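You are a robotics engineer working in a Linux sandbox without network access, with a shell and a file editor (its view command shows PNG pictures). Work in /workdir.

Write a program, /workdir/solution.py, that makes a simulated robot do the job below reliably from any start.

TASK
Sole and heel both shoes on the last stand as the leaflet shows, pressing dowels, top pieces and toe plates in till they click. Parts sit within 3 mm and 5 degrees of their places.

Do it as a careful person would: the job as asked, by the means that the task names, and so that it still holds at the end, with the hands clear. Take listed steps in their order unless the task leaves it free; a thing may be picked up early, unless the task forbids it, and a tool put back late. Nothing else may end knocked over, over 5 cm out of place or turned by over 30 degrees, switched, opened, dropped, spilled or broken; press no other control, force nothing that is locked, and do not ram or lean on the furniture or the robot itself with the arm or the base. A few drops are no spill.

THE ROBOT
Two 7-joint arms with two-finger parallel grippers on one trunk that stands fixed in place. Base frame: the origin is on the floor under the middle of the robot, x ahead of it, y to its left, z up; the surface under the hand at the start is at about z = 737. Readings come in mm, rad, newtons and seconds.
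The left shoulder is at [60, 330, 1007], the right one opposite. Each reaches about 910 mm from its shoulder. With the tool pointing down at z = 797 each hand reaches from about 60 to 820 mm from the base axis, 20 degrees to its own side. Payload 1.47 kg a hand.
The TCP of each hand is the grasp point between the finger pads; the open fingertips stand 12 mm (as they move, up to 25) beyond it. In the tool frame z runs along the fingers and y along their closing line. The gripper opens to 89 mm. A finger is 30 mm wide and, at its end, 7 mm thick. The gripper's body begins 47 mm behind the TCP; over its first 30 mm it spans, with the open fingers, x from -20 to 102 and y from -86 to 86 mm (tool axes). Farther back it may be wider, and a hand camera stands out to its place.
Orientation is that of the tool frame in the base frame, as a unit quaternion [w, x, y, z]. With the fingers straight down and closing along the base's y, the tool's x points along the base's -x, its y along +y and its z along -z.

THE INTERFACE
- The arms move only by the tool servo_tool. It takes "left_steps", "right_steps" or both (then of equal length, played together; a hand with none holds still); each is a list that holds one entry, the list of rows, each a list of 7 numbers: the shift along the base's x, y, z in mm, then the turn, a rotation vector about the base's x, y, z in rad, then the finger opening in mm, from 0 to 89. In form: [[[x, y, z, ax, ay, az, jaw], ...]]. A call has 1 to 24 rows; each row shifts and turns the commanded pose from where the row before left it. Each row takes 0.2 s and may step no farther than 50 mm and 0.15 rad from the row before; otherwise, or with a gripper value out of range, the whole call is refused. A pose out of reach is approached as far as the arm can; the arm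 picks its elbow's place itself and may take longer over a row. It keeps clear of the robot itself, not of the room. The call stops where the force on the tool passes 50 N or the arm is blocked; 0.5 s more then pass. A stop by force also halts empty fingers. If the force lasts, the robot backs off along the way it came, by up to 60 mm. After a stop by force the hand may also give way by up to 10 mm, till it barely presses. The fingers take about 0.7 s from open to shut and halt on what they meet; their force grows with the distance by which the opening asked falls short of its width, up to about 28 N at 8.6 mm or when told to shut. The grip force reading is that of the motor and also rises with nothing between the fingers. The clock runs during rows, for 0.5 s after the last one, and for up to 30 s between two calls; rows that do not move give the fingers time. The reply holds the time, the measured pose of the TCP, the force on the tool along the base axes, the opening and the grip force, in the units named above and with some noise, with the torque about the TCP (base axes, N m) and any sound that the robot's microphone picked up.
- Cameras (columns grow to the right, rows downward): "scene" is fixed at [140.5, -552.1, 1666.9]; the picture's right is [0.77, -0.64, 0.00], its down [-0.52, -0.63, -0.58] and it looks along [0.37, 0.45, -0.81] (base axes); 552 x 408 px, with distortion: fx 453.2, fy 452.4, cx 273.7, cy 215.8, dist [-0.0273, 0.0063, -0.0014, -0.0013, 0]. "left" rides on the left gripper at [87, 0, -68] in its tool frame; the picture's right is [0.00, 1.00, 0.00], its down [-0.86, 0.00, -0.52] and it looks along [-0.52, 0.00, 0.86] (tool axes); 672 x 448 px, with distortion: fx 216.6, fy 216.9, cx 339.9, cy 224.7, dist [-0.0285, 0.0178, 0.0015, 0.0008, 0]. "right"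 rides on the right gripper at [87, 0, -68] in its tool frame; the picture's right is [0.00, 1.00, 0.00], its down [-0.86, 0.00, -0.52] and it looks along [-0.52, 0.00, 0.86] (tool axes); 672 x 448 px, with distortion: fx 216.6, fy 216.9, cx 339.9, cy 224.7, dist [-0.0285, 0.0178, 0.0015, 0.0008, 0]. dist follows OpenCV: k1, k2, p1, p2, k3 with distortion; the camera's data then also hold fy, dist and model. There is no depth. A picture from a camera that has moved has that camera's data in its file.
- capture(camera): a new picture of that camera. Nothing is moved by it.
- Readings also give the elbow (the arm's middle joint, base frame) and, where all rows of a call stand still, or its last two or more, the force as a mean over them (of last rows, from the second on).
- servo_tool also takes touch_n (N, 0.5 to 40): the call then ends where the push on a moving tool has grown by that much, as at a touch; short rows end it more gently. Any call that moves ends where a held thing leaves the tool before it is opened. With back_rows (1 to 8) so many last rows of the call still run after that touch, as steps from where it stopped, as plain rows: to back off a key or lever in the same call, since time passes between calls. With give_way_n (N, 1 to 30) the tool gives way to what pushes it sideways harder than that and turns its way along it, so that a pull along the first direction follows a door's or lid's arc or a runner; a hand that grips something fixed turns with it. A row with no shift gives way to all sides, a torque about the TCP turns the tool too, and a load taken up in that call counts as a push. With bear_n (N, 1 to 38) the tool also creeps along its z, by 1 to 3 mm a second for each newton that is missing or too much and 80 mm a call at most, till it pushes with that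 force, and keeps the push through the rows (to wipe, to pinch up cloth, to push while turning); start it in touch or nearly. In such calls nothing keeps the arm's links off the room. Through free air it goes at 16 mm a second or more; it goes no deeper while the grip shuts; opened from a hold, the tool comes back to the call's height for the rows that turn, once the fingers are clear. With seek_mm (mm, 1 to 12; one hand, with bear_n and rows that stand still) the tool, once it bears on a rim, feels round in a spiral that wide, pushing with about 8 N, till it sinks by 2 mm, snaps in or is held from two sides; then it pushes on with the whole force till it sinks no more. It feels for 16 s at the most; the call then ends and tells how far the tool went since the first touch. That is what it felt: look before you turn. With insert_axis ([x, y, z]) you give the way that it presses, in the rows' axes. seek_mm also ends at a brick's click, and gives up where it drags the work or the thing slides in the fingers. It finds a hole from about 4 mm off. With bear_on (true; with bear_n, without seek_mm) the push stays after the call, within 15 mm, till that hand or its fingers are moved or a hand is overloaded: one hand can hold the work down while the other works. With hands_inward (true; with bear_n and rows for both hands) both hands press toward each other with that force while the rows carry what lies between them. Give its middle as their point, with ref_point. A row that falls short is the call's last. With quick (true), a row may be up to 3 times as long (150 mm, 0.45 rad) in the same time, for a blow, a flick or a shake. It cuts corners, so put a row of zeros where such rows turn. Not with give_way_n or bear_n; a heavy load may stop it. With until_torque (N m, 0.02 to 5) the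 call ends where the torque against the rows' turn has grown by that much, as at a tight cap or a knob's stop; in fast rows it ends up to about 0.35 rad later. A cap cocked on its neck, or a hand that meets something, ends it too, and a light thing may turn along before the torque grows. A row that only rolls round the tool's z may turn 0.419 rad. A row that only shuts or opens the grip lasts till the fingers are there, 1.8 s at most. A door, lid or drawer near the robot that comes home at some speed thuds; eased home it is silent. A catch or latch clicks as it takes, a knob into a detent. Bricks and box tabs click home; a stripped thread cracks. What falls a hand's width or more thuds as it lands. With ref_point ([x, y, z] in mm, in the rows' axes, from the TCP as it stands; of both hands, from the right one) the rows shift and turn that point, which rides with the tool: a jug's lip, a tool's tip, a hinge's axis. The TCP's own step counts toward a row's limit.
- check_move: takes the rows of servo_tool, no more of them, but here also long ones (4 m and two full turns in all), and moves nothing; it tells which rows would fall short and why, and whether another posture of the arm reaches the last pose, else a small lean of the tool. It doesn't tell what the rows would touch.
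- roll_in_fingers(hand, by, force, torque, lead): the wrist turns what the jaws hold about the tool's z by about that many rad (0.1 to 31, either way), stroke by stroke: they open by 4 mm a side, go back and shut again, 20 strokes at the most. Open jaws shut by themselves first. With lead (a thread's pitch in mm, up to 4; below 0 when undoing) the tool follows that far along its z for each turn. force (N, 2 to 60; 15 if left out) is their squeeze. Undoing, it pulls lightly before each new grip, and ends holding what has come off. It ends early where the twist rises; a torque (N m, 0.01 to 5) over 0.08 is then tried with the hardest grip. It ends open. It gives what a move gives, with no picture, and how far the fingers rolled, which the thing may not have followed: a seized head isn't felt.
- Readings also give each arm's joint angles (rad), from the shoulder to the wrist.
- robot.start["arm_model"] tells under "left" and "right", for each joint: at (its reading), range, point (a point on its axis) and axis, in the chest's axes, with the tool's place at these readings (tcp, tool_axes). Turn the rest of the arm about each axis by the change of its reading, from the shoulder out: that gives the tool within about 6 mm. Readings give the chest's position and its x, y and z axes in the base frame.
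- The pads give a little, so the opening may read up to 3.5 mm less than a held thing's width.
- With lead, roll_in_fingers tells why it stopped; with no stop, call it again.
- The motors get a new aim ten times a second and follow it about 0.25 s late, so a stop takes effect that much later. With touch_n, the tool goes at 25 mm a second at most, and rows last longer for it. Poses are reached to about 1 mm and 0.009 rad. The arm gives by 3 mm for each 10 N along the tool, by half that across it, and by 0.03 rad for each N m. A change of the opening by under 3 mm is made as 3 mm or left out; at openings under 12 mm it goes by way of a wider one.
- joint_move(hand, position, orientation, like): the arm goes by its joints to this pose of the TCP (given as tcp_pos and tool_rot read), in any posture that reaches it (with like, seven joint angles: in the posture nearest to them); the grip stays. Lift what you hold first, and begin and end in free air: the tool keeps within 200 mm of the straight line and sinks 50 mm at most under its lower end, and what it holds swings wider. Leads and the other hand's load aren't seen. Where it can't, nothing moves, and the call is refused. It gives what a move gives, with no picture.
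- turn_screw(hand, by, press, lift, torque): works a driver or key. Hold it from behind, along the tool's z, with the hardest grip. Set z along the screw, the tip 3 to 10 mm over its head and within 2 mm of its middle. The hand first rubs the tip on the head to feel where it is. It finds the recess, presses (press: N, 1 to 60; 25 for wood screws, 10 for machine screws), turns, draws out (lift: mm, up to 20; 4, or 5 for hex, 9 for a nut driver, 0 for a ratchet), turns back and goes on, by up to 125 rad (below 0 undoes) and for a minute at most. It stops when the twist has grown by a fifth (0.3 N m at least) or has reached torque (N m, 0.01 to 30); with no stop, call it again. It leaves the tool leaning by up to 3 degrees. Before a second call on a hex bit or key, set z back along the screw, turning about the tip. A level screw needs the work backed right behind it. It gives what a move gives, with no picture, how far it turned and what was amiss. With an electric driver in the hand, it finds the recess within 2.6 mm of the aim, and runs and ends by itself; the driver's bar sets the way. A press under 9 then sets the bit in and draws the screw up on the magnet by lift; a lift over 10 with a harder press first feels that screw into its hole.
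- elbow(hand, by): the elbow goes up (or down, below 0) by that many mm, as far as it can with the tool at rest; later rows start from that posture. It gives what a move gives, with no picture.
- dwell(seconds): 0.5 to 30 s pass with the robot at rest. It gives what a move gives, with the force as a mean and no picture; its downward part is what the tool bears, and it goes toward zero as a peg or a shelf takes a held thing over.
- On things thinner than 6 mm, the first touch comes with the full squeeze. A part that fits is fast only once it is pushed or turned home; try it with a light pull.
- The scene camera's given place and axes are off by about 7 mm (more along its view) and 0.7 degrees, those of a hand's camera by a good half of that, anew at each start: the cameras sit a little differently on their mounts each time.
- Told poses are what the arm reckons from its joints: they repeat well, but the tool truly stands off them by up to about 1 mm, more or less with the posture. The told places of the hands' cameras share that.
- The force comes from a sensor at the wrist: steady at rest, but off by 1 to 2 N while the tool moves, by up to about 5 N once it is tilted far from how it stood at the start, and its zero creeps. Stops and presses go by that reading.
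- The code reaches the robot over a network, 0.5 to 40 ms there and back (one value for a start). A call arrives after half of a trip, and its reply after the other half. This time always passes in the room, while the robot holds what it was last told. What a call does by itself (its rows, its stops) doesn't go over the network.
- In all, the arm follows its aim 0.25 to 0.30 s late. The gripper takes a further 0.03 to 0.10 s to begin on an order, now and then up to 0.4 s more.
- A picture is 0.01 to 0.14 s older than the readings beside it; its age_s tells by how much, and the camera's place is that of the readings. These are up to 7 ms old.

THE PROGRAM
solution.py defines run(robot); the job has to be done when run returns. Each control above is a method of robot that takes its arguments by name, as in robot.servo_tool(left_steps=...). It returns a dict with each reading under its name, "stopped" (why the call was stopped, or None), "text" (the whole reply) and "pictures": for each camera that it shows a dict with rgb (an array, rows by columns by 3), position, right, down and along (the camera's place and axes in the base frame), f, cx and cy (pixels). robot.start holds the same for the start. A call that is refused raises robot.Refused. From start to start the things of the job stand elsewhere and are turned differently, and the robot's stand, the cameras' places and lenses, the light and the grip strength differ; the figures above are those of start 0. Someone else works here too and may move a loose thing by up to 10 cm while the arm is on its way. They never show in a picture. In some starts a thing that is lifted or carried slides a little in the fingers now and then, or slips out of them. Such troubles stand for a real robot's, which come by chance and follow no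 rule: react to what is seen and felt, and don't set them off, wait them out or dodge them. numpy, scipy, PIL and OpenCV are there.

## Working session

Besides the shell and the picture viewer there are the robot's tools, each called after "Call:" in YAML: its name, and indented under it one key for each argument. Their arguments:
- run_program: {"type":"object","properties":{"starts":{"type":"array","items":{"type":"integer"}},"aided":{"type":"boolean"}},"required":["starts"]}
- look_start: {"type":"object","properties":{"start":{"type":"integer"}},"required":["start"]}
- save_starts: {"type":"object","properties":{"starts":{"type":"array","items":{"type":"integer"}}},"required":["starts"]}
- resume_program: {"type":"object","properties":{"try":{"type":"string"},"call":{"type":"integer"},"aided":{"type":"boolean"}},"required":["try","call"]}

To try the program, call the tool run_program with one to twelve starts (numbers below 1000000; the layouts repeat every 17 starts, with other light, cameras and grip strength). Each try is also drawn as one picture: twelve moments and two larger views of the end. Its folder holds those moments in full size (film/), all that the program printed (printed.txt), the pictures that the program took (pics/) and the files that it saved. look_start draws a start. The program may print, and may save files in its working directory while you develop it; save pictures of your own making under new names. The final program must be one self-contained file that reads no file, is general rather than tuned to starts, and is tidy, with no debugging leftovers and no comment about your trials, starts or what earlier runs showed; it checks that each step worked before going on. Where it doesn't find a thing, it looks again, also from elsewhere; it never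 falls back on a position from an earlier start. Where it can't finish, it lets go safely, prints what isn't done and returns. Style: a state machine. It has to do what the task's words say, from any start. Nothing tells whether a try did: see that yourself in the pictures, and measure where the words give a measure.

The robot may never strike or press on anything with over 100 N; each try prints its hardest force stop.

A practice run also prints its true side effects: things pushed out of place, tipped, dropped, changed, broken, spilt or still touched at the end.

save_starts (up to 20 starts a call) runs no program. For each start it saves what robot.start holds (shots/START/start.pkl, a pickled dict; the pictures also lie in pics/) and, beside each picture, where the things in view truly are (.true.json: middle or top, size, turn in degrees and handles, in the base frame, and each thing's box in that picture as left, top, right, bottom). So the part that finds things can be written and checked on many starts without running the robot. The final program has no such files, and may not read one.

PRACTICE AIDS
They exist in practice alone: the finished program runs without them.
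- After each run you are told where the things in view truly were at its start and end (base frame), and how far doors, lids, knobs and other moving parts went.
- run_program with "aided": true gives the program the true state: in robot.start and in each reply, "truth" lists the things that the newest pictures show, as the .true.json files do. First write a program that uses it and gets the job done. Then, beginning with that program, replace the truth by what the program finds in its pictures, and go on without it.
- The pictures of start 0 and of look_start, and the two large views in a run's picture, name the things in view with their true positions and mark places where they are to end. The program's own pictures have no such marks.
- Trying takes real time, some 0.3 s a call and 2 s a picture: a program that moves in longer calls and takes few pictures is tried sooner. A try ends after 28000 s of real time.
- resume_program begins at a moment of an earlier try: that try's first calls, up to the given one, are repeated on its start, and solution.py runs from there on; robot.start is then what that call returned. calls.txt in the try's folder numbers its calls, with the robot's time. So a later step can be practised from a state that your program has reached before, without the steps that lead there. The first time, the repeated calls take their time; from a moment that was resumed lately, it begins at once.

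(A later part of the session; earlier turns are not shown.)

```bash
cd /workdir && sed -n 1,330p src/f_job.py
```

```text
# ---------------------------------------------------------------- the job

# A step of the leaflet on one shoe: the part's place in the shoe's axes, how far it slides along
# its z to get there, and whether it has to click.
Step = namedtuple("Step", "side shape place entry clicks")

# Where to look for a missing part: a point in the stand's axes, and the camera's lean from there.
SEARCH_ROUND = [
    ((130, 90, -115), (0, 1.2)), ((130, -90, -115), (0, -1.2)), ((60, 450, -115), (0, 0)),
    ((60, -450, -115), (0, 0)), ((300, 130, -115), (0, 0)), ((260, -200, -115), (0, 0)),
    ((-40, 200, -115), (0, 0)), ((-40, -200, -115), (0, 0)), ((270, 420, -115), (0, 0)),
    ((220, -450, -115), (0, 0)), ((-40, 0, -115), (-0.4, 0)), ((210, 0, -115), (0.7, 0)),
    ((100, 0, 12), (0, 0)), ((130, 280, -110), (0, 0)), ((110, -280, -110), (0, 0))]
MOST_SETBACKS = 13                        # in any one step


def leaflet_steps():
    """Every step, on both shoes before the next; the shoes take turns to be first."""

    def stages(side):
        toe = frame(TOE_HOLE[0], MIRROR[side] * TOE_HOLE[1], RISE + 9)
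        return [[Step(side, SHANK, frame(87, 0, rise(87), pitch=-SLOPE), 3.5, False)],
                [Step(side, CORKS[side], frame(z=RISE), 4.0, False)],
                [Step(side, DOWEL, frame(x, 0, 7), 13.0, True) for x in DOWEL_HOLES],
                [Step(side, SOLES[side], frame(z=5), 27.0, False)],
                [Step(side, DARK_LIFT, frame(z=11), 22.0, False)],
                [Step(side, PALE_LIFT, frame(z=17), 16.0, False)],
                [Step(side, DARK_LIFT, frame(z=23), 10.0, False)],
                [Step(side, TOP_PIECE, frame(z=32), 4.5, True)],
                [Step(side, TOE_PLATE, toe, 12.0, True)]]

    steps = []
    for number, (right, left) in enumerate(zip(stages("right"), stages("left"))):
        steps += left + right if number % 2 else right + left
    return steps


class Job:
    """The state machine: each state is a method that returns the next state."""

    def __init__(self, robot):
        self.link = Link(robot)
        self.arms = {side: Arm(self.link, side) for side in ("left", "right")}
        self.steps = leaflet_steps()
        self.bench = self.arm = self.hold = None
        self.errand = None                # what is to be done with the part once it is gripped
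        self.held = None                  # the pose of the part in the tool's axes
        self.place = None                 # where it is to be inserted, in the shoe's axes
        self.target = None                # the same in the base frame, as last seen
        self.failures = []                # the hold of each setback in this step
        self.visited = []                 # the eye points from which its part has been looked for
        self.unsurveyed = []              # the sides of the bench that have to be looked over
        self.wary = False                 # whether the last way was barred
        self.presses = 0

    def run(self, state):
        while state:
            try:
                state = state()
            except Setback as setback:
                print("Setback:", setback)
                state = self.recover

    # -- helpers

    @property
    def step(self):
        return self.steps[0]

    @property
    def part(self):
        return self.hold.part

    @property
    def shoe(self):
        return shoe_on(self.arm.stand, self.step.side)

    @property
    def normal(self):
        return (self.shoe @ self.step.place)[:3, 2]

    @property
    def entry(self):
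        """The pose down to which the part is brought in the fingers."""
        return self.shoe @ self.step.place @ frame(z=min(self.step.entry, 7) - 1)

    @property
    def pegged(self):
        """Whether a peg leads the part to its place; the others are dropped into pockets."""
        return self.step.entry > 4

    @property
    def soled(self):
        return any(part.shape is SOLES[self.step.side] for part in self.bench.fitted)

    def loose(self, shape):
        return [part for part in self.bench.loose if part.shape is shape]

    def missing(self):
        """The shapes of which fewer are known than needed."""
        needed = [step.shape for step in self.steps]
        return [shape for shape in dict.fromkeys(needed) if len(self.loose(shape)) < needed.count(shape)]

    def holding(self):
        """Whether the part is in the fingers; in a makeshift grip it may have turned to a narrower side."""
        if self.held is None:
            return False
        grip = self.hold.grip
        return (grip.width - 5.5 if grip.at else 3) < self.arm.opening < grip.width + 3.5

    def times_failed(self, hold):
        """How often this hold has failed in this step; another by the same grip counts as half."""
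        return sum(1 if (other.arm, other.manner[:2]) == (hold.arm, hold.manner[:2]) else 0.5
                   for other in self.failures if other and other.grip[:3] == hold.grip[:3])

    def travel(self, goal, step=32.0):
        """Take the hand to a pose by a free way; where it can't get there, take it back."""
        arm, carrying = self.arm, self.held is not None
        load = apply(self.held, self.part.shape.cloud[::3]) if carrying else None
        obstacles = self.bench.obstacles(self.part if carrying else None)
        start = arm.tool
        for _ in range(3):
            arm.aim = arm.tool
            poses, tight = route(arm, goal, obstacles, load)
            if tight: print("tight")  # DEBUG
            stopped = arm.move(poses, step, rest=1, **({"touch_n": 10} if tight or self.wary else {}))
            push = arm.reading("contact_force")
            self.wary = bool(stopped) or norm(push) > 8
            if norm(push) > 8:
                arm.move([shifted(arm.tool, 15 * unit(push))])
                raise Setback("the hand has met something")
            if step > 30:
                arm.raise_elbow()
            if stopped and "fell short" not in stopped:
                raise Setback(stopped)
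            if arm.miss(goal) < 8:
                return
        arm.move(route(arm, start, obstacles, load)[0], touch_n=6)
        arm.move([arm.within_reach(shifted(arm.tool, max((arm.rest - arm.tool)[2, 3], 0) * UP))], touch_n=6)
        if clearance(arm, arm.tool, arm.jaw, obstacles, load) > 70:
            arm.unwind()
        raise Setback("the arm does not get there")

    def use(self, arm):
        """Bring the other arm to rest, and this one into an easy posture if it has wound itself up."""
        if self.arm not in (None, arm):
            self.travel(self.arm.rest)
        self.arm = arm
        if abs(arm.joints[[0, 2, 4]]).max() > 110:
            self.travel(arm.rest)
            arm.unwind()

    def look(self):
        return self.arm.look(self.bench.fixtures())

    def scan(self, point, distance, direction=UP):
        """Two views of a point from either side of a direction, or none where the arm can't."""
        arm = self.arm
        aside = unit(np.cross(UP, point - arm.shoulder + 1e4 * direction))
        tools = [viewpoint(arm, point, point + distance * unit(direction + way * aside),
                           self.bench.obstacles()) for way in (-0.25, 0.25)]
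        if any(tool is None for tool in tools):
            return []
        arm.jaw, views = WIDE_OPEN, []
        for tool in sorted(tools, key=lambda t: norm(t[:3, 3] - arm.tool[:3, 3])):
            self.travel(tool)
            views.append(self.look())
        return views

    def next_lookout(self):
        """The point and the eye of the next look for the step's part: leads first, then a round."""
        bench, shape = self.bench, self.step.shape
        known = [part for part in bench.loose + bench.fitted if part.shape is shape]
        leads = ((lead.point, lead.point + lead.distance * open_side(lead.point, bench.fixtures()))
                 for lead in bench.leads if lead.shape is shape
                 and all(norm(lead.point - part.centre) > 25 for part in known))
        rounds = (apply(bench.stand, [point, point + distance * unit(np.r_[lean, 1.0])])
                  for distance in (230, 300) for point, lean in SEARCH_ROUND)
        for point, eye in itertools.chain(leads, rounds):
            if all(norm(eye - other) > 45 for other in self.visited):
                return point, eye
        return None

    def errands(self, part):
        """What may be done with a part, the shortest detour first: its cost, its kind and the ways."""
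        shape, entry, arms, obstacles = part.shape, self.entry, self.arms.values(), self.bench.obstacles(part)
        takes = takes_by(shape.grips, arms, part)
        if not self.pegged and shape.apart(part.pose, self.shoe @ self.step.place) < 3.5:
            raised = ways_to_hold(takes, Part(shape, entry), obstacles, [entry])
            yield 0, "press", (hold._replace(part=part) for hold in raised)
        yield 0, "insert", ways_to_hold(takes, part, obstacles, [entry])
        if shape is not DOWEL:
            rolled = takes_by(shape.grips, arms, part, (-7, -4, 4, 7))
            yield 40, "insert", ways_to_hold(rolled, part, obstacles, [entry])
        if shape not in SOLES.values():
            ball, heel = self.shoe @ frame(160, 0, RISE + 5 * self.soled), self.shoe @ frame(16, 0, 32)
            stops = stopovers(arms, part, obstacles, entry, [ball, heel] if shape is TOE_PLATE else [ball])
            takes += takes_by(END_GRIPS.get(shape, []), arms, part)
            yield 120, "set down", ways_to_hold(takes, part, obstacles, stops)
            if shape is TOE_PLATE:
                askew = [entry @ frame(yaw=yaw) for yaw in range(45, 360, 45)]
                yield 180, "insert", ways_to_hold(takes, part, obstacles, askew)
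            takes = list(makeshift_takes(arms, part, obstacles))
            yield 180, "set down", ways_to_hold(takes, part, obstacles, stops)
            rest = min(shape.rests, key=lambda pitch: tilt_of(part.pose @ frame(pitch=-pitch)))
            stops = [shifted(shape.lying(ball, yaw, rest), 4 * UP) for yaw in range(0, 360, 45)]
            yield 280, "set down", ways_to_hold(takes, part, obstacles,
                                                [stop for stop in stops if shape.apart(stop, part.pose) > shape.radius])
        yield 280, "slide", ways_to_slide(arms, part, self.bench, entry)
        for rank, other in enumerate(self.bench.neighbours(part)):
            takes, spots = takes_by(other.shape.grips, arms, other), self.bench.free_spots(other, part)
            yield 330 + 50 * rank, "set down", ways_to_hold(takes, other, self.bench.obstacles(other), spots)

    def seen_shoe(self, view, pose):
        """The shoe's pose as a view shows it, in which the part is at the given pose."""
        side, soled = self.step.side, self.soled
        view.hide([apply(pose, self.part.shape.cloud)])
        mark, offset = (SOLES[side], frame(z=5)) if soled else (SHOES[side], frame())
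        seen = surest(fit(mark, [view], self.shoe @ offset @ frame(yaw=yaw), [1, 1, 0.6, 0.2, 0.2, 1 if soled else 0.3], 3)
                      for yaw in ((0, -1.5, 1.5) if soled else (0,)))
        return seen.pose @ inverse(offset) if seen.quality > 0.75 and seen.seen > 0.2 else self.shoe

    def lose_part(self):
        """Forget where the part is, and look for it first where it may have fallen."""
        bench, part = self.bench, self.part
        if self.held is not None:
            part.pose, self.held = self.arm.tool @ self.held, None
        high, low = np.r_[part.centre[:2], bench.stand[2, 3] + 15], np.r_[part.centre[:2], bench.level + 12]
        leads = [Lead(part.shape, low, 200), Lead(part.shape, low, 290)]
        if part.centre[2] > high[2] - 30 and bench.fixtures().distance(high[None]) < 60:
            leads.insert(0, Lead(part.shape, high, 170))
        bench.loose.remove(part)
        bench.leads, self.visited = leads + bench.leads, []

    def let_go(self):
        self.part.pose, self.held = self.arm.tool @ self.held, None
        self.arm.let_go(self.hold.opening)
        self.arm.draw_back(self.hold.grip.bite + 16)

    def lay_down(self, pose):
        """Bring the part over a pose, lower it till it touches, and let it go."""
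        arm, goal = self.arm, pose @ inverse(self.held)
        self.travel(arm.within_reach(shifted(goal, 30 * UP)))
        arm.settle(shifted(goal, 20 * UP), touch_n=4)
        arm.move([shifted(goal, -8 * UP)], step=1.5, touch_n=4)
        self.let_go()

    def shove(self, tool, way):
        """Set the shut fingers down at a pose, and push along a level way."""
        arm = self.arm
        arm.grip(0)
        if arm.move([tool], step=2, touch_n=3):
            arm.draw_back(1)
        arm.move([shifted(arm.aim, way)], step=3, touch_n=10)
        arm.draw_back(20)

    # -- states

    def find_stand(self):
        """Find the shoes in the hand cameras' pictures; where they don't show, look from elsewhere."""
        sightings = []
        for arm in self.arms.values():
            if self.failures:
                shift = [220 + 25 * len(self.failures), 130 * MIRROR[arm.side], 80]
                arm.move(arm.sweep(arm.tool, shifted(DOWN, arm.shoulder + shift)), rest=1)
            view = arm.look()
            plane = frame(550, 0, arm.shoulder[2] - 140)
            sightings += [fit(STAND, [view], guess, [20, 20, 15, 0.7, 0.7, 8], 14)
                          for guess in sheet_guesses(STAND, view, plane, 330, np.arange(0, 360, 6), 2)]
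        best = surest(sightings)
        if best is None or best.quality < 0.65:
            raise Setback("the shoes are not in sight")
        self.bench = Bench(frame(*best.pose[:3, 3], yaw_of(best.pose)))
        for arm in self.arms.values():
            arm.room = self.bench.fixtures()
        self.arm = self.arms["right"]
        return self.calibrate

    def calibrate(self):
        """Look at the shoes from four sides and touch one, to learn how the camera truly sits."""
        arm = next(arm for arm in self.arms.values() if arm.stand is None)
        self.use(arm)
        stand, sightings = self.bench.stand, []
        bearing = np.degrees(np.arctan2(*(stand[:3, 3] - arm.shoulder)[1::-1]))
        arm.jaw = WIDE_OPEN
        for x, y, twist, pitch in ((20, 80, 100, 0), (160, 60, 0, -25), (90, 0, -100, -20), (20, -10, 0, 0)):
            point = apply(shoe_on(stand, arm.side), (x, MIRROR[arm.side] * y, 0))
            tool = frame(yaw=bearing + MIRROR[arm.side] * twist, pitch=pitch) @ DOWN
            self.travel(arm.within_reach(shifted(tool, point - apply(tool, (10, 0, 125)))))
            view = arm.look()
            seen = fit(STAND, [view], stand, [15, 15, 15, 1, 1, 3], 16)
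            seen = fit(STAND, [view], seen.pose, [15, 15, 15, 1, 1, 3], 5)
            if seen.quality > 0.7:
                sightings.append((view, find_edges(view, STAND, seen.pose, 2)))
        if len(sightings) < 3:
            raise Setback("the shoes are not seen well enough")
        arm.fix, stand = calibrate(sightings, arm.fix, stand, None)
        self.bench.stand = stand
        arm.jaw = 0.0
        touch = frame(*apply(shoe_on(stand, arm.side), (15, 0, tip_reach(0))), bearing) @ DOWN
        self.travel(shifted(touch, 9 * UP))
        touched = arm.move([shifted(touch, -8 * UP)], step=1.2, touch_n=3)
        felt = arm.tool[2, 3] - tip_reach(0)
        arm.draw_back(40)
        if not touched:
            raise Setback("the shoe is not felt where it is seen")
        arm.fix, arm.stand = calibrate(sightings, arm.fix, stand, felt)
        self.bench.stand = arm.stand
        self.unsurveyed.append(arm.side)
        return self.find

    def survey(self):
        """Find the leaflet, the mat and the parts on one side of the bench."""
        side, bench = self.unsurveyed.pop(), self.bench
        self.use(self.arms[side])
        point = apply(bench.stand, (120, -MIRROR[side] * 290, RAIL_HEIGHT - SHOE_HEIGHT))
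        views = self.scan(point, 310)
        if views:
            bench.note_leaflet(views)
            bench.note_parts({shape for shape, _ in mat_places(side)} - {DOWEL}, views, point, 330)
            bench.note_mat(side)
            bench.note_parts([DOWEL, TOE_PLATE], views, point, 330)
        return self.find

    def find(self):
        if self.unsurveyed:
            return self.survey
        if any(arm.stand is None for arm in self.arms.values()):
            return self.calibrate
        if self.step.shape in self.missing() and self.next_lookout():
```

```bash
cd /workdir && sed -n 331,630p src/f_job.py
```

```text
            return self.search
        return self.plan if self.loose(self.step.shape) else self.give_up

    def search(self):
        point, eye = self.next_lookout()
        self.visited.append(eye)
        self.use(min(self.arms.values(), key=lambda arm: norm(eye - arm.shoulder)))
        views = self.scan(point, norm(eye - point), unit(eye - point))
        if views:
            self.bench.follow_mats(views)
            self.bench.note_parts(self.missing(), views, point, 200, strayed=True)
        return self.find

    def plan(self):
        """Choose a part, where to bring it and how to hold it."""
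        shape, bench = self.step.shape, self.bench
        parts = self.loose(shape)
        parts = [part for part in parts if part.centre[2] > bench.level + 80] or parts
        best, self.hold = np.inf, None
        for part in parts:
            for detour, errand, holds in self.errands(part):
                for hold in holds if detour < best else []:
                    cost = detour + hold.cost + 40 * self.times_failed(hold)
                    if cost < best:
                        best, self.hold, self.errand = cost, hold, errand
                if best < detour + 110:
                    break
        if self.hold is None:
            for part in parts:
                bench.loose.remove(part)
                bench.leads.insert(0, Lead(shape, part.centre, 150))
            raise Setback(f"there is no way to take the {shape.name}")
        self.part.pose = self.hold.pick
        self.place = self.step.place @ inverse(self.entry) @ self.hold.put
        self.use(self.hold.arm)
        return self.approach

    def approach(self):
        """Look at the part from beside its grip and from just over it."""
        arm, hold, part = self.arm, self.hold, self.part
        obstacles, beside = self.bench.obstacles(part), lookout(hold, self.bench.obstacles())
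        if beside is None:
            views = self.scan(part.centre, 170, open_side(part.centre, obstacles)) or [self.look()]
        else:
            arm.jaw = hold.opening
            self.travel(beside)
            views = [arm.look(obstacles)]
        seen = fit(part.shape, views, part.pose, [5, 5, 2, 1, 1, 8], 5)
        if seen.quality > 0.6:
            arm.jaw = hold.opening
            self.travel(arm.within_reach(seen.pose @ hold.tool @ frame(z=-hold.grip.bite - 14)), step=14)
            closer = fit_resting(part.shape, views + [arm.look(obstacles)], seen.pose, 3)
            seen = seen if seen.quality > 0.8 and 0.55 < closer.quality < seen.quality - 0.17 else closer
        if seen.quality <= 0.6:
            self.lose_part()
            raise Setback(f"the {part.shape.name} is not where it was")
        part.pose = seen.pose
        if angle_between(seen.pose[:3, 2], hold.pick[:3, 2]) > 20:
            self.hold = None
            raise Setback(f"the {part.shape.name} does not lie as it seemed to")
        self.hold, self.target, self.presses = hold._replace(pick=seen.pose), self.shoe @ self.place, 0
        return {"slide": self.slide, "press": self.inspect}.get(self.errand, self.grasp)

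    def grasp(self):
        arm, hold = self.arm, self.hold
        if arm.settle(hold.pick @ hold.tool, touch_n=5) and arm.miss(hold.pick @ hold.tool) > 0.6 * hold.grip.bite:
            arm.draw_back(10)
            raise Setback("the fingers do not get round the part")
        self.held = inverse(arm.tool) @ hold.pick
        self.held[1, 3] = inverse(hold.tool)[1, 3]
        arm.grip(hold.grip.width if hold.grip.at else 0)
        if self.holding():
            arm.move(way_to_lift(arm, self.part, self.bench), step=8)
        if not self.holding():
            raise Setback("the grip has missed")
        return self.carry

    def slide(self):
        """Push the part along the bench with shut fingers; its mat may be dragged along."""
        hold, part, bench = self.hold, self.part, self.bench
        way = (part.shape.centre(hold.put) - part.centre) * [1, 1, 0]
        self.shove(hold.pick @ hold.tool, way)
        part.pose = shifted(part.pose, way)
        for side, mat in bench.mats.items():
            if norm(mat[:3, 3] - part.centre) < 220 + part.shape.radius:
                bench.loose = [other for other in bench.loose
                               if other is part or abs(apply(inverse(mat), other.centre)).max() > 165]
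                self.unsurveyed.append(side)
        return self.start_afresh

    def carry(self):
        if self.errand != "insert":
            return self.set_down
        over = shifted(self.shoe @ self.place, (self.step.entry + 16) * self.normal)
        self.travel(self.arm.within_reach(over @ inverse(self.held)))
        return self.align

    def set_down(self):
        self.lay_down(self.hold.put)
        return self.start_afresh

    def start_afresh(self):
        if self.part.shape is self.step.shape:
            self.lose_part()
        self.hold = None
        return self.recover

    def align(self):
        """See how the part sits in the fingers and where its place is, in one picture."""
        arm, shape = self.arm, self.part.shape
        view = self.look()
        if not self.holding():
            raise Setback(f"the {shape.name} has left the fingers")
        if shape is not DOWEL:
            squash = min(arm.opening / self.hold.grip.width, 1) if shape is TOP_PIECE else 1
            seen = fit_held(shape, view, arm.tool, self.held, self.hold.grip.bite, squash)
            if seen.quality < 0.5:
                raise Setback(f"the {shape.name} sits badly in the fingers")
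            if shape.apart(seen.pose, self.held) > 1.2: print("slid", (arm.tool @ (seen.pose - self.held))[:3] @ np.r_[shape.middle, 1], turn_vector(seen.pose @ inverse(self.held)))  # DEBUG
            self.held = seen.pose
        self.target = self.seen_shoe(view, arm.tool @ self.held) @ self.place
        return self.insert

    def insert(self):
        """Lower the part into its place; feel round for the hole where it stays on the rim."""
        arm, step, normal = self.arm, self.step, self.normal
        goal = self.target @ inverse(self.held)
        pegged, enough = self.pegged, 7.3 if step.shape is DOWEL else 3.0

        def short():
            return (arm.tool - goal)[:3, 3] @ normal

        def stuck():
            return pegged and short() > enough and self.holding()

        self.link.clicks = 0
        arm.settle(shifted(goal, (step.entry + 2.5) * normal), touch_n=6)
        arm.move([shifted(goal, (step.entry - 5) * normal)], step=1, touch_n=4)
        inward = -arm.outward(goal) * (step.shape is DOWEL)       # a tight fit makes the arm give outward
        for _ in range(2):
            if stuck():
                arm.move([shifted(goal, (short() - 3) * normal + 0.8 * inward), shifted(goal, -3 * normal + 2 * inward)],
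                         step=2, touch_n=8)
        if stuck() and short() < step.entry - 2 and step.shape is TOE_PLATE:
            goal = self.shoe @ self.place @ inverse(self.held)    # the pin draws the sole's toe along
            arm.move([shifted(goal, (short() + 1) * normal), shifted(goal, -3 * normal)], step=1, touch_n=8)
            print("drawn", round(short(), 1))  # DEBUG
        if stuck() and short() < step.entry - 2:
            print("wiggle", round(short(), 1))  # DEBUG
            arm.bear(11)
            arm.bear(1)
        if stuck() and short() > step.entry - 6:
            print("seek", round(short(), 1))  # DEBUG
            arm.move([], rest=3, bear_n=10, seek_mm=5 if short() > step.entry - 2 else 2, insert_axis=(-normal).tolist())
            arm.bear(1)
        print("short", self.part.shape.name, round(short(), 1))  # DEBUG
        if not self.holding() or short() > (0.75 * step.entry if pegged else step.entry + 4):
            arm.draw_back(step.entry + 10)
            raise Setback(f"the {step.shape.name} does not go in")
        return self.release

    def release(self):
        part = self.part
        self.let_go()
        if part.shape is not DOWEL:
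            return self.inspect
        if self.hold.grip is not DOWEL.grips[0]:
            part.pose = self.target
            holds = ways_to_hold(takes_by(DOWEL.grips[:1], [self.arm], part), part, self.bench.fixtures(), [part.pose])
            self.hold = min(holds, key=lambda hold: hold.cost, default=self.hold)
            self.target = DOWEL.twin_near(self.target, self.hold.put)
        return self.press

    def inspect(self):
        """See where the part has come to lie; one that lies far off is taken up again."""
        part, shape = self.part, self.part.shape
        if shape is TOE_PLATE:
            views = self.scan(part.centre, 150) or [self.look()]
            seen = surest(fit(shape, views, self.target @ frame(z=1, yaw=yaw), [2, 2, 2, 0.3, 0.3, 10], 4)
                          for yaw in (0, -15, 15))
        elif self.pegged:
            views = [self.look()]
            seen = fit(shape, views, self.target, [3, 3, 2, 0.3, 0.3, 4], 5)
        else:
            views = [self.look()]
            seen = surest(fit(shape, views, self.target @ frame(*shift), [3, 3, 1, 3, 3, 4], 5)
                          for shift in ((0, 0, 0), (4, 0, 2), (-4, 0, 2), (0, 4, 2), (0, -4, 2)))
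        self.target = shape.twin_near(self.seen_shoe(views[-1], seen.pose) @ self.step.place, seen.pose)
        print("seen", round(seen.quality, 2), shape.centre(seen.pose) - shape.centre(self.target), turn_vector(seen.pose @ inverse(self.target)))  # DEBUG
        if seen.quality < (0.78 - 0.04 * len(self.failures) if shape is TOE_PLATE else 0.5) and not self.link.clicks:
            self.lose_part()
            raise Setback(f"the {shape.name} is not in its place")
        part.pose = seen.pose
        askew = abs(yaw_of(inverse(self.target) @ seen.pose))
        if shape is TOE_PLATE and askew > 2.0 + 0.3 * len(self.failures):
            self.hold = None
            raise Setback(f"the {shape.name} sits askew")
        off = norm((part.centre - shape.centre(self.target))[:2])
        return self.nudge if off > 2.5 - 0.7 * self.presses and not self.pegged else self.press

    def nudge(self):
        """Push a part that rides on the rim of its pocket in, by its raised edge."""
        arm, shape = self.arm, self.part.shape
        off = (self.part.centre - shape.centre(self.target)) * [1, 1, 0]
        way, raised = -unit(off), Part(shape, self.target @ frame(z=self.step.entry))
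        holds = ways_to_hold(pushes([arm], raised, way), raised, self.bench.fixtures(), [raised.pose])
        for hold in sorted(holds, key=lambda hold: hold.cost + 0.3 * arm.miss(hold.pick @ hold.tool))[:1]:
            behind, arm.jaw = shifted(hold.pick @ hold.tool, off - 2 * way), 0.0
            print("nudge", off, round(hold.cost), round(180 - tilt_of(behind)))  # DEBUG
            self.travel(arm.within_reach(shifted(behind, 15 * UP)))
            self.shove(behind, 7.5 * way - off)
        return self.press

    def press(self):
        """Press the part home with the fingertips, and feel how high it stands."""
        arm, part, hold, clicks = self.arm, self.part, self.hold, self.step.clicks
        spread = 0.0 if clicks else max(hold.grip.width - 18, 0)
        home = self.target @ tool_on(part.shape, hold.grip._replace(width=spread, bite=0.1), hold.manner._replace(roll=0))

        def height():
            return (arm.tool - home)[:3, 3] @ self.normal

        if height() < 8:
            arm.draw_back(14 - height())
        arm.jaw = spread
        if arm.miss(home) > 35 or norm(turn_vector(home @ inverse(arm.tool))) > 15:
            self.travel(arm.within_reach(shifted(home, 18 * UP)))
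        arm.move([shifted(home, 14 * UP)], rest=4)
        arm.aim = blend(arm.aim, arm.tool, 0.8)
        arm.move([shifted(home, -6 * UP)], step=2, touch_n=4)
        felt = height()
        print("before", round(height(), 1))  # DEBUG
        absent, cocked = felt < -2, part.shape is DOWEL and felt > 8.5
        if clicks and not (absent or cocked):
            arm.push_till_click()
            if arm.load: print("pressed", self.link.clicks, arm.load, round(height(), 1))  # DEBUG
        seated = self.link.clicks and height() < 2.2 if clicks else not absent and felt < 1.2 + 0.15 * self.presses
        if not (clicks or seated or absent):
            arm.rub(self.target @ inverse(part.pose) @ arm.tool, 3 + 3 * self.presses)
            print("rubbed", round(height(), 1))  # DEBUG
        arm.draw_back(14)
        if seated:
            return self.next_step
        self.presses += 1
        if absent:
            self.lose_part()
        if absent or cocked or self.presses > (2 if clicks else 3):
            raise Setback(f"the {part.shape.name} does not go home")
        arm.jaw = hold.opening
        arm.move([arm.within_reach(shifted(home, 22 * UP))], rest=3)
        return self.press if part.shape is DOWEL else self.inspect

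    def next_step(self):
        self.part.pose = self.shoe @ self.step.place
        self.bench.loose.remove(self.part)
        self.bench.fitted.append(self.part)
        self.steps.pop(0)
        self.hold, self.failures, self.visited = None, [], []
        return self.find if self.steps else self.finish

    def recover(self):
        """Go on from where a setback has left things."""
        self.failures.append(self.hold)
        if len(self.failures) > MOST_SETBACKS:
            return self.give_up
        if self.holding():
            if sum(other is self.hold for other in self.failures) > 1:
                self.hold, self.errand = self.hold._replace(put=self.hold.pick), "set down"
            return self.carry
        if self.held is not None:
            self.let_go()
            self.lose_part()
        self.hold = None
        return self.find if self.bench else self.find_stand

    def give_up(self):
        print("Not done:", ", ".join(f"{step.shape.name} ({step.side} shoe)" for step in self.steps))
        if self.holding():
            with contextlib.suppress(Setback):
                self.lay_down(self.hold.pick)
        if self.holding():
            with contextlib.suppress(Setback):
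                self.arm.aim = self.arm.tool
                self.arm.move([shifted(self.arm.tool, -200 * UP)], step=4, touch_n=4)
                self.let_go()
        return self.finish

    def finish(self):
        with contextlib.suppress(Setback):
            if self.arm:
                self.travel(self.arm.rest)
        return None


def run(robot):
    job = Job(robot)
    job.run(job.find_stand)
```

```bash
cd /workdir && cat lg.py; cat build.py; cat ed.py; ls runs | tail -30; ls runs/046_start11 | head
```

```text
#!/usr/bin/env python3
# lg.py run/start 'from regex' 'to regex' [width] : compact slice of a log
import sys,re,glob
d=(glob.glob('/workdir/runs/'+sys.argv[1].replace('/','_start')) or glob.glob(f'/workdir/runs/{sys.argv[1]}*'))[0]
on=False; w=int(sys.argv[4]) if len(sys.argv)>4 else 190
for l in open(d+'/log.txt'):
    if on and re.search(sys.argv[3],l): break
    if not on and re.search(sys.argv[2],l): on=True
    if not on: continue
    if not (len(sys.argv)>5 and 'q' in sys.argv[5]): l=re.sub(r' q567 \[[^]]*\]','',l)
    l=re.sub(r"'stops so far': '[^']*',? ?",'',l)
    l=re.sub(r"'stopped in row[^']*': (\"[^\"]*\"|'[^']*'),? ?",'',l)
    l=re.sub(r'stopped in row (\d+) \(\w+ hand\): the force on the tool changed by as m\w*',r'TOUCH\1',l)
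    l=re.sub(r'stopped in row (\d+) \(\w+ hand\):',r'STOP\1',l)
    l=re.sub(r"\{'touch_n': (\d+)\}",r'T\1',l); l=l.replace('{}','').replace('np.float64','')
    l=re.sub(r'Grip\(at=.*?width=([\d.]+).*?\)',r'w\1',l)
    l=re.sub(r'\s+',' ',l).replace('[ ','[').replace(' ]',']').replace(', ',' ').strip()
    if l.startswith('view'): continue
    print(l[:w])
"""build.py clean | build.py "dict(...)" [run call] [extra.py]"""
import sys,glob,pickle,base64
src=''.join(open(f).read() for f in sorted(glob.glob('/workdir/src/*.py')))
if sys.argv[1]!='clean':
    cfg=eval(sys.argv[1]); rest=sys.argv[2:]; extra=''
    if rest and rest[-1].endswith('.py'): extra=open(rest.pop()).read()
    if rest:
        S=pickle.load(open(glob.glob(f'/workdir/runs/{rest[0]}*/snaps.pkl')[0],'rb')); cfg['call']=int(rest[1]); import tr; cfg['models']=tr.start(0)['arm_model']; cfg['snap']=base64.b64encode(S[cfg['call']]).decode()
    src+=f'\nCONFIG={cfg!r}\n'+open('/workdir/dbg.py').read()+extra
if sys.argv[1]=='clean': src=''.join(l for l in src.splitlines(True) if not l.rstrip().endswith('# DEBUG'))
compile(src,'solution.py','exec'); open('/workdir/solution.py','w').write(src); print(len(src.splitlines()),'lines')
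def _p(p): return {'a':'src/a_geometry.py','b':'src/b_shapes.py','c':'src/c_vision.py','d':'src/d_arm.py','e':'src/e_bench.py','f':'src/f_job.py'}.get(p,p)
def sub(p,a,b,new):
    p=_p(p); s=open(p).read(); i=s.index(a); j=s.index(b,i+1) if b else len(s); open(p,'w').write(s[:i]+new+s[j:])
def rep(p,a,b):
    p=_p(p); s=open(p).read(); assert s.count(a)==1,(a,s.count(a)); open(p,'w').write(s.replace(a,b))
042_start32
043_start36
043_start37
043_start38
043_start41
043_start42
043_start43
043_start44
043_start46
043_start47
043_start48
043_start49
043_start50
044_start15
044_start16
044_start2
044_start8
045_start10
045_start16
045_start5
046_start1
046_start11
046_start12
046_start13
046_start15
046_start16
046_start3
046_start4
046_start6
046_start9
calls.txt
film
film.png
fits.pkl
log.txt
pics
printed.txt
snaps.pkl
solution.py
view_001.pkl
```

```bash
cd /workdir && cat dbg.py; cat x9.py
```

```text
# ================= development only =================
import pickle as _pk, time as _time, os as _os, traceback as _tb, builtins as _bi, io as _io, base64 as _b64, zlib as _zl
np.set_printoptions(precision=2, suppress=True, linewidth=220)
_LOG = open('log.txt', 'w') if not globals().get('OFFLINE') else None
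def _log(*a):
    if _LOG: _bi.print(*a, file=_LOG); _LOG.flush()
    else: _bi.print(*a)
def print(*a):
    _log('>>>', *a)
    if _LOG and (CONFIG.get('loud') or CONFIG.get('snap') or 'Traceback' in str(a[0])): _bi.print(*a)
_S = dict(calls=0, pics=0, quiet=0, t0=_time.time(), snap=0)
_SHAPES = {f'{k}': v for k, v in list(globals().items()) if isinstance(v, Shape)}
_SHAPES.update({f'SHOE_{k}': v for k, v in SHOES.items()}); _SHAPES.update({f'SOLE_{k}': v for k, v in SOLES.items()}); _SHAPES.update({f'CORK_{k}': v for k, v in CORKS.items()})
def _ps(p): return f'{p[:3,3]} yaw {yaw_of(p):.1f} tilt {tilt_of(p):.1f}'
def _elb(h):
    a = _S.get('job') and _S['job'].arms[h]
    if not a: return ''
    p = a.posture(a.tool); al = unit(p.wrist - a.shoulder); e = a.reading('elbow') - a.shoulder; e = e - (e @ al) * al; up = unit(UP - al[2] * al)
    return f'E{np.degrees(np.arctan2(e @ np.cross(up, al), e @ up)) * MIRROR[h]:.0f}/{norm(a.reading("elbow") - p.elbow):.0f}/{p.stretch:.0f}'
_call = Link.call
def _call2(self, control, **a):
    r = _call(self, control, **a); _S['calls'] += 1
    if control == 'capture':
        _S['pics'] += 1
        if 'truth' in r: _S['truth'] = r['truth']
        return r
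    h = a.get('hand') or ('left' if 'left_steps' in a else 'right')
    rows = a.get(h + '_steps', [[]])[0]
    ex = {k: v for k, v in r.items() if not (k.startswith('left_') or k.startswith('right_') or 'joints allow' in k or k in ('stopped', 'text', 'clock', 'chest position', 'chest axes', 'pictures', 'truth'))}
    _log(f'   #{_S["calls"]} t{r["clock"]:.0f} {h[0]} {control if control!="servo_tool" else len(rows)}', np.sum(rows, 0)[:3] if rows else '', f'j{rows[-1][6]:.0f}' if rows else '',
         {k: v for k, v in a.items() if 'steps' not in k and k != 'insert_axis'} or '', '->', r[h + '_tcp_pos'], 'F', r[h + '_contact_force'], 'o', r[h + '_opening'], 'g', r[h + '_grip_force'],
         'q567', np.degrees(r[h + '_joint angles']).round(), _elb(h), (r['stopped'] or '')[:70], ex or '')
    return r
Link.call = _call2
_view = Arm.view
def _view2(self, picture, obstacles=None):
    v = _view(self, picture, obstacles); v.n = _S['pics']
    if _LOG:
        p = {k: x for k, x in picture.items() if k != 'rgb'}; p['png'] = cv2.imencode('.png', np.ascontiguousarray(picture['rgb'][:, :, ::-1]))[1]
        _pk.dump(dict(picture=p, fix=self.fix, grey=self.grey, tool=self.tool, opening=self.opening, obstacles=obstacles and obstacles.__dict__, truth=_S.get('truth')), open(f'view_{v.n:03d}.pkl', 'wb'))
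        _log(f'   view {v.n} {self.side}')
    return v
Arm.view = _view2
_fit = fit
_FITS = []
def fit(shape, views, guess, slack, *a, **k):
    s = _fit(shape, views, guess, slack, *a, **k)
    if not _S['quiet']:
        _log(f'  fit {shape.name} v{[v.n for v in views]} q{s.quality:.2f} s{s.seen:.2f} {_ps(s.pose)} d', shape.centre(s.pose) - shape.centre(guess), turn_vector(s.pose @ inverse(guess)))
        _FITS.append(([k for k, v in _SHAPES.items() if v is shape][0], [v.n for v in views], s.pose))
    return s
_locate = Bench.locate
def _locate2(self, shape, views, *a, **k):
    _S['quiet'] += 1; t = _time.time()
    try: r = _locate(self, shape, views, *a, **k)
    finally: _S['quiet'] -= 1
    _log(f'  locate {shape.name} v{[v.n for v in views]} {_time.time()-t:.1f}s', *[_ps(p.pose) for p in r])
    for p in r: _FITS.append(([k for k, v in _SHAPES.items() if v is shape][0], [v.n for v in views], p.pose))
    return r
Bench.locate = _locate2
_cal = calibrate
def calibrate(*a):
    f, s = _cal(*a); _log('  calibrate', len(a[0]), f[:3, 3], turn_vector(f), _ps(s), a[3]); return f, s
class _P(_pk.Pickler):
    def persistent_id(s, o):
        if isinstance(o, Shape): return ('shape', [k for k, v in _SHAPES.items() if v is o][0])
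        if isinstance(o, Link): return ('link', '')
        if isinstance(o, View): return ('none', '')
        if isinstance(o, type) and globals().get(o.__name__) is o: return ('class', o.__name__)
class _OldHold:
    def __new__(c, *a): return object.__new__(c)
def _unpickle(data, link):
    class U(_pk.Unpickler):
        def persistent_load(s, p): return dict(shape=_SHAPES.get(p[1]), link=link, none=None)[p[0]] if p[0] != 'class' else _OldHold if p[1] == 'Hold' and CONFIG.get('old') else globals()[p[1]]
    return U(_io.BytesIO(data)).load()
def _wrap(name):
    f = getattr(Job, name)
    def g(self):
        _S['job'] = self
        _log(f'== {name} [{20-len(self.steps)}]', self.steps and f'{self.step.shape.name} {self.step.side}', f'call {_S["calls"]} real {_time.time()-_S["t0"]:.0f}')
        if _LOG and name in ('find', 'plan', 'align', 'insert', 'press', 'inspect', 'recover', 'search', 'grasp', 'finish'):
            b = _io.BytesIO(); _P(b).dump((name, self.__dict__)); _SNAPS.setdefault(_S['calls'], _zl.compress(b.getvalue()))
        if name == 'find' and (20 - len(self.steps) >= CONFIG.get('stop', 99) or _S['calls'] > CONFIG.get('cap', 850)): return None
        if name == 'find' and 20 - len(self.steps) in CONFIG.get('skip', ()):
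            self.steps.pop(0); return self.find if self.steps else self.finish
        if name in CONFIG.get('hook', {}): return globals()[CONFIG['hook'][name]](self, f)
        if name == 'approach':
            h = self.hold; _log(f'  plan {h.arm.side} cost {h.cost:.0f} w{h.grip.width} {tuple(h.manner)} pick {_ps(h.pick@h.tool)} put {_ps(h.put@h.tool)}')
            if h.cost > 90 or self.errand != 'insert': print('HOLD', h.arm.side[0], round(h.cost), round(h.grip.width), tuple(map(int, h.manner)), 'via ' + self.errand if self.errand != 'insert' else '')
        return f(self)
    g.__name__ = name
    setattr(Job, name, g)
_SNAPS = {}
_names = list(Job.__dict__)
for _n in _names[_names.index('find_stand'):]:
    if not _n.startswith('_'): _wrap(_n)
_run = run
def run(robot):
    try:
        if CONFIG.get('snap'):
            link = Link(robot); job = Job.__new__(Job)
            name, job.__dict__ = _unpickle(_zl.decompress(_b64.b64decode(CONFIG['snap'])), link)
            _S['calls'] = CONFIG['call']
            if not hasattr(job, 'failures'):
                job.failures, job.visited, job.place, job.presses, job.hold = [], [], None, 0, None
                for a in job.arms.values(): a.load = 0
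                job.bench.leads = [Lead(*l, 180) for l in job.bench.leads]
            if not hasattr(job, 'unsurveyed'): job.unsurveyed = []
            if not hasattr(job, 'wary'): job.wary = False
            for a in job.arms.values():
                if not hasattr(a, 'model'): a.model, a.chest, a.room = CONFIG['models'][a.side], frame(0, 0, 1007), job.bench.fixtures()
                a.rest = shifted(DOWN, a.shoulder + [310, -110 * MIRROR[a.side], 20])
            job.run(getattr(job, CONFIG.get('state', name)))
        else: _run(robot)
    except Exception:
        print(_tb.format_exc())
    finally:
        _pk.dump(_FITS, open('fits.pkl', 'wb')); _pk.dump(_SNAPS, open('snaps.pkl', 'wb'))
        print(f'calls {_S["calls"]} pics {_S["pics"]} real {_time.time()-_S["t0"]:.0f}')

# induced drops: open the fingers somewhere along the carry
_rng = np.random.default_rng(CONFIG.get('seed', 0))
_dropped = set()
def drop(self, f):
    k = [i for i, s in enumerate(leaflet_steps()) if s.side == self.step.side and s.shape is self.step.shape and np.allclose(s.place, self.step.place)][0]
    if not _dropped: globals()['_rng'] = np.random.default_rng(int(abs(self.bench.stand[0, 3]) * 1000) + CONFIG.get('seed', 0))
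    if k in _dropped or k not in CONFIG['drops'] or self.errand != 'insert': return f(self)
    _dropped.add(k)
    arm = self.arm
    over = shifted(self.shoe @ self.place, (self.step.entry + 16) * self.normal)
    poses, _ = route(arm, arm.within_reach(over @ inverse(self.held)), self.bench.obstacles(self.part), apply(self.held, self.part.shape.cloud[::3]))
    path = [arm.tool]
    for a, b in zip(path + poses, poses):
        n = int(max(norm(b[:3, 3] - a[:3, 3]) / 32, norm(turn_vector(b @ inverse(a))) / 7.5)) + 1
        path += [blend(a, b, (i + 1) / n) for i in range(n)]
    i = int(_rng.integers(1, len(path))); arm.aim = arm.tool
    if i > 12: arm.move(path[1:i - 10], 33)
    leg = [arm.aim] + path[max(1, i - 10) if i > 12 else 1:i + 3]; first = len(leg) - len(path[i:i + 3])
    leg += leg[-1:] * 2
    rows = [np.r_[b[:3, 3] - a[:3, 3], np.radians(turn_vector(b @ inverse(a))), arm.jaw if j + 2 < first else self.hold.grip.width + 6].tolist() for j, (a, b) in enumerate(zip(leg, leg[1:]))]
    arm.link.call('servo_tool', **{arm.side + '_steps': [rows]}); arm.aim = arm.tool; arm.jaw = self.hold.grip.width + 6
    print('DROP', apply(inverse(self.bench.stand), self.part.shape.centre(path[i] @ self.held)).round())
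    raise Setback('dropped')
def _truth(self):
    key = {'dark lift': 'dark', 'pale lift': 'pale', 'sole': 'sole'}.get(self.step.shape.name, self.step.shape.name)
    return [(np.array(t['centre']), t['tilt']) for t in _S.get('truth') or [] if key in t['name']]
def skip_on(self, f):
    print('GIVE UP')
    if self.holding():
        self.arm.aim = self.arm.tool; self.arm.move([shifted(self.arm.tool, 40 * UP)]); self.travel(shifted(self.arm.rest, [0, 0, -150])); self.let_go()
    st = self.steps.pop(0)
    if st.shape.name == 'sole': self.steps = [s for s in self.steps if s.side != st.side]
    if 'lift' in st.shape.name: self.steps = [s for s in self.steps if s.side != st.side or s.shape is TOE_PLATE]
    self.held = None; self.hold, self.failures, self.visited = None, [], []
    return self.find if self.steps else self.finish
_looks = {}
_nl = Job.next_lookout
Job.next_lookout = lambda self: _nl(self) if _looks.get(len(self.steps), 0) < CONFIG.get('looks', 12) else None
def count_search(self, f):
    n = len(self.loose(self.step.shape))
    try: return f(self)
    finally:
        _looks[len(self.steps)] = _looks.get(len(self.steps), 0) + 1
        T = _truth(self); known = [p.centre for p in self.loose(self.step.shape)[:n] + self.bench.fitted if p.shape.name == self.step.shape.name]
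        _log('  TRUTH', *[f'{c} t{t}' for c, t in T if all(norm(c - k) > 9 for k in known)])
        for p in self.loose(self.step.shape)[n:]:
            c, t = min(T, key=lambda x: norm(x[0] - p.centre), default=(np.zeros(3), 0))
            print('FOUND' if norm(c - p.centre) < 10 else 'FALSE', apply(inverse(self.bench.stand), p.centre).round(), f't{tilt_of(p.pose):.0f}/{t} err', (p.centre - c).round())
```

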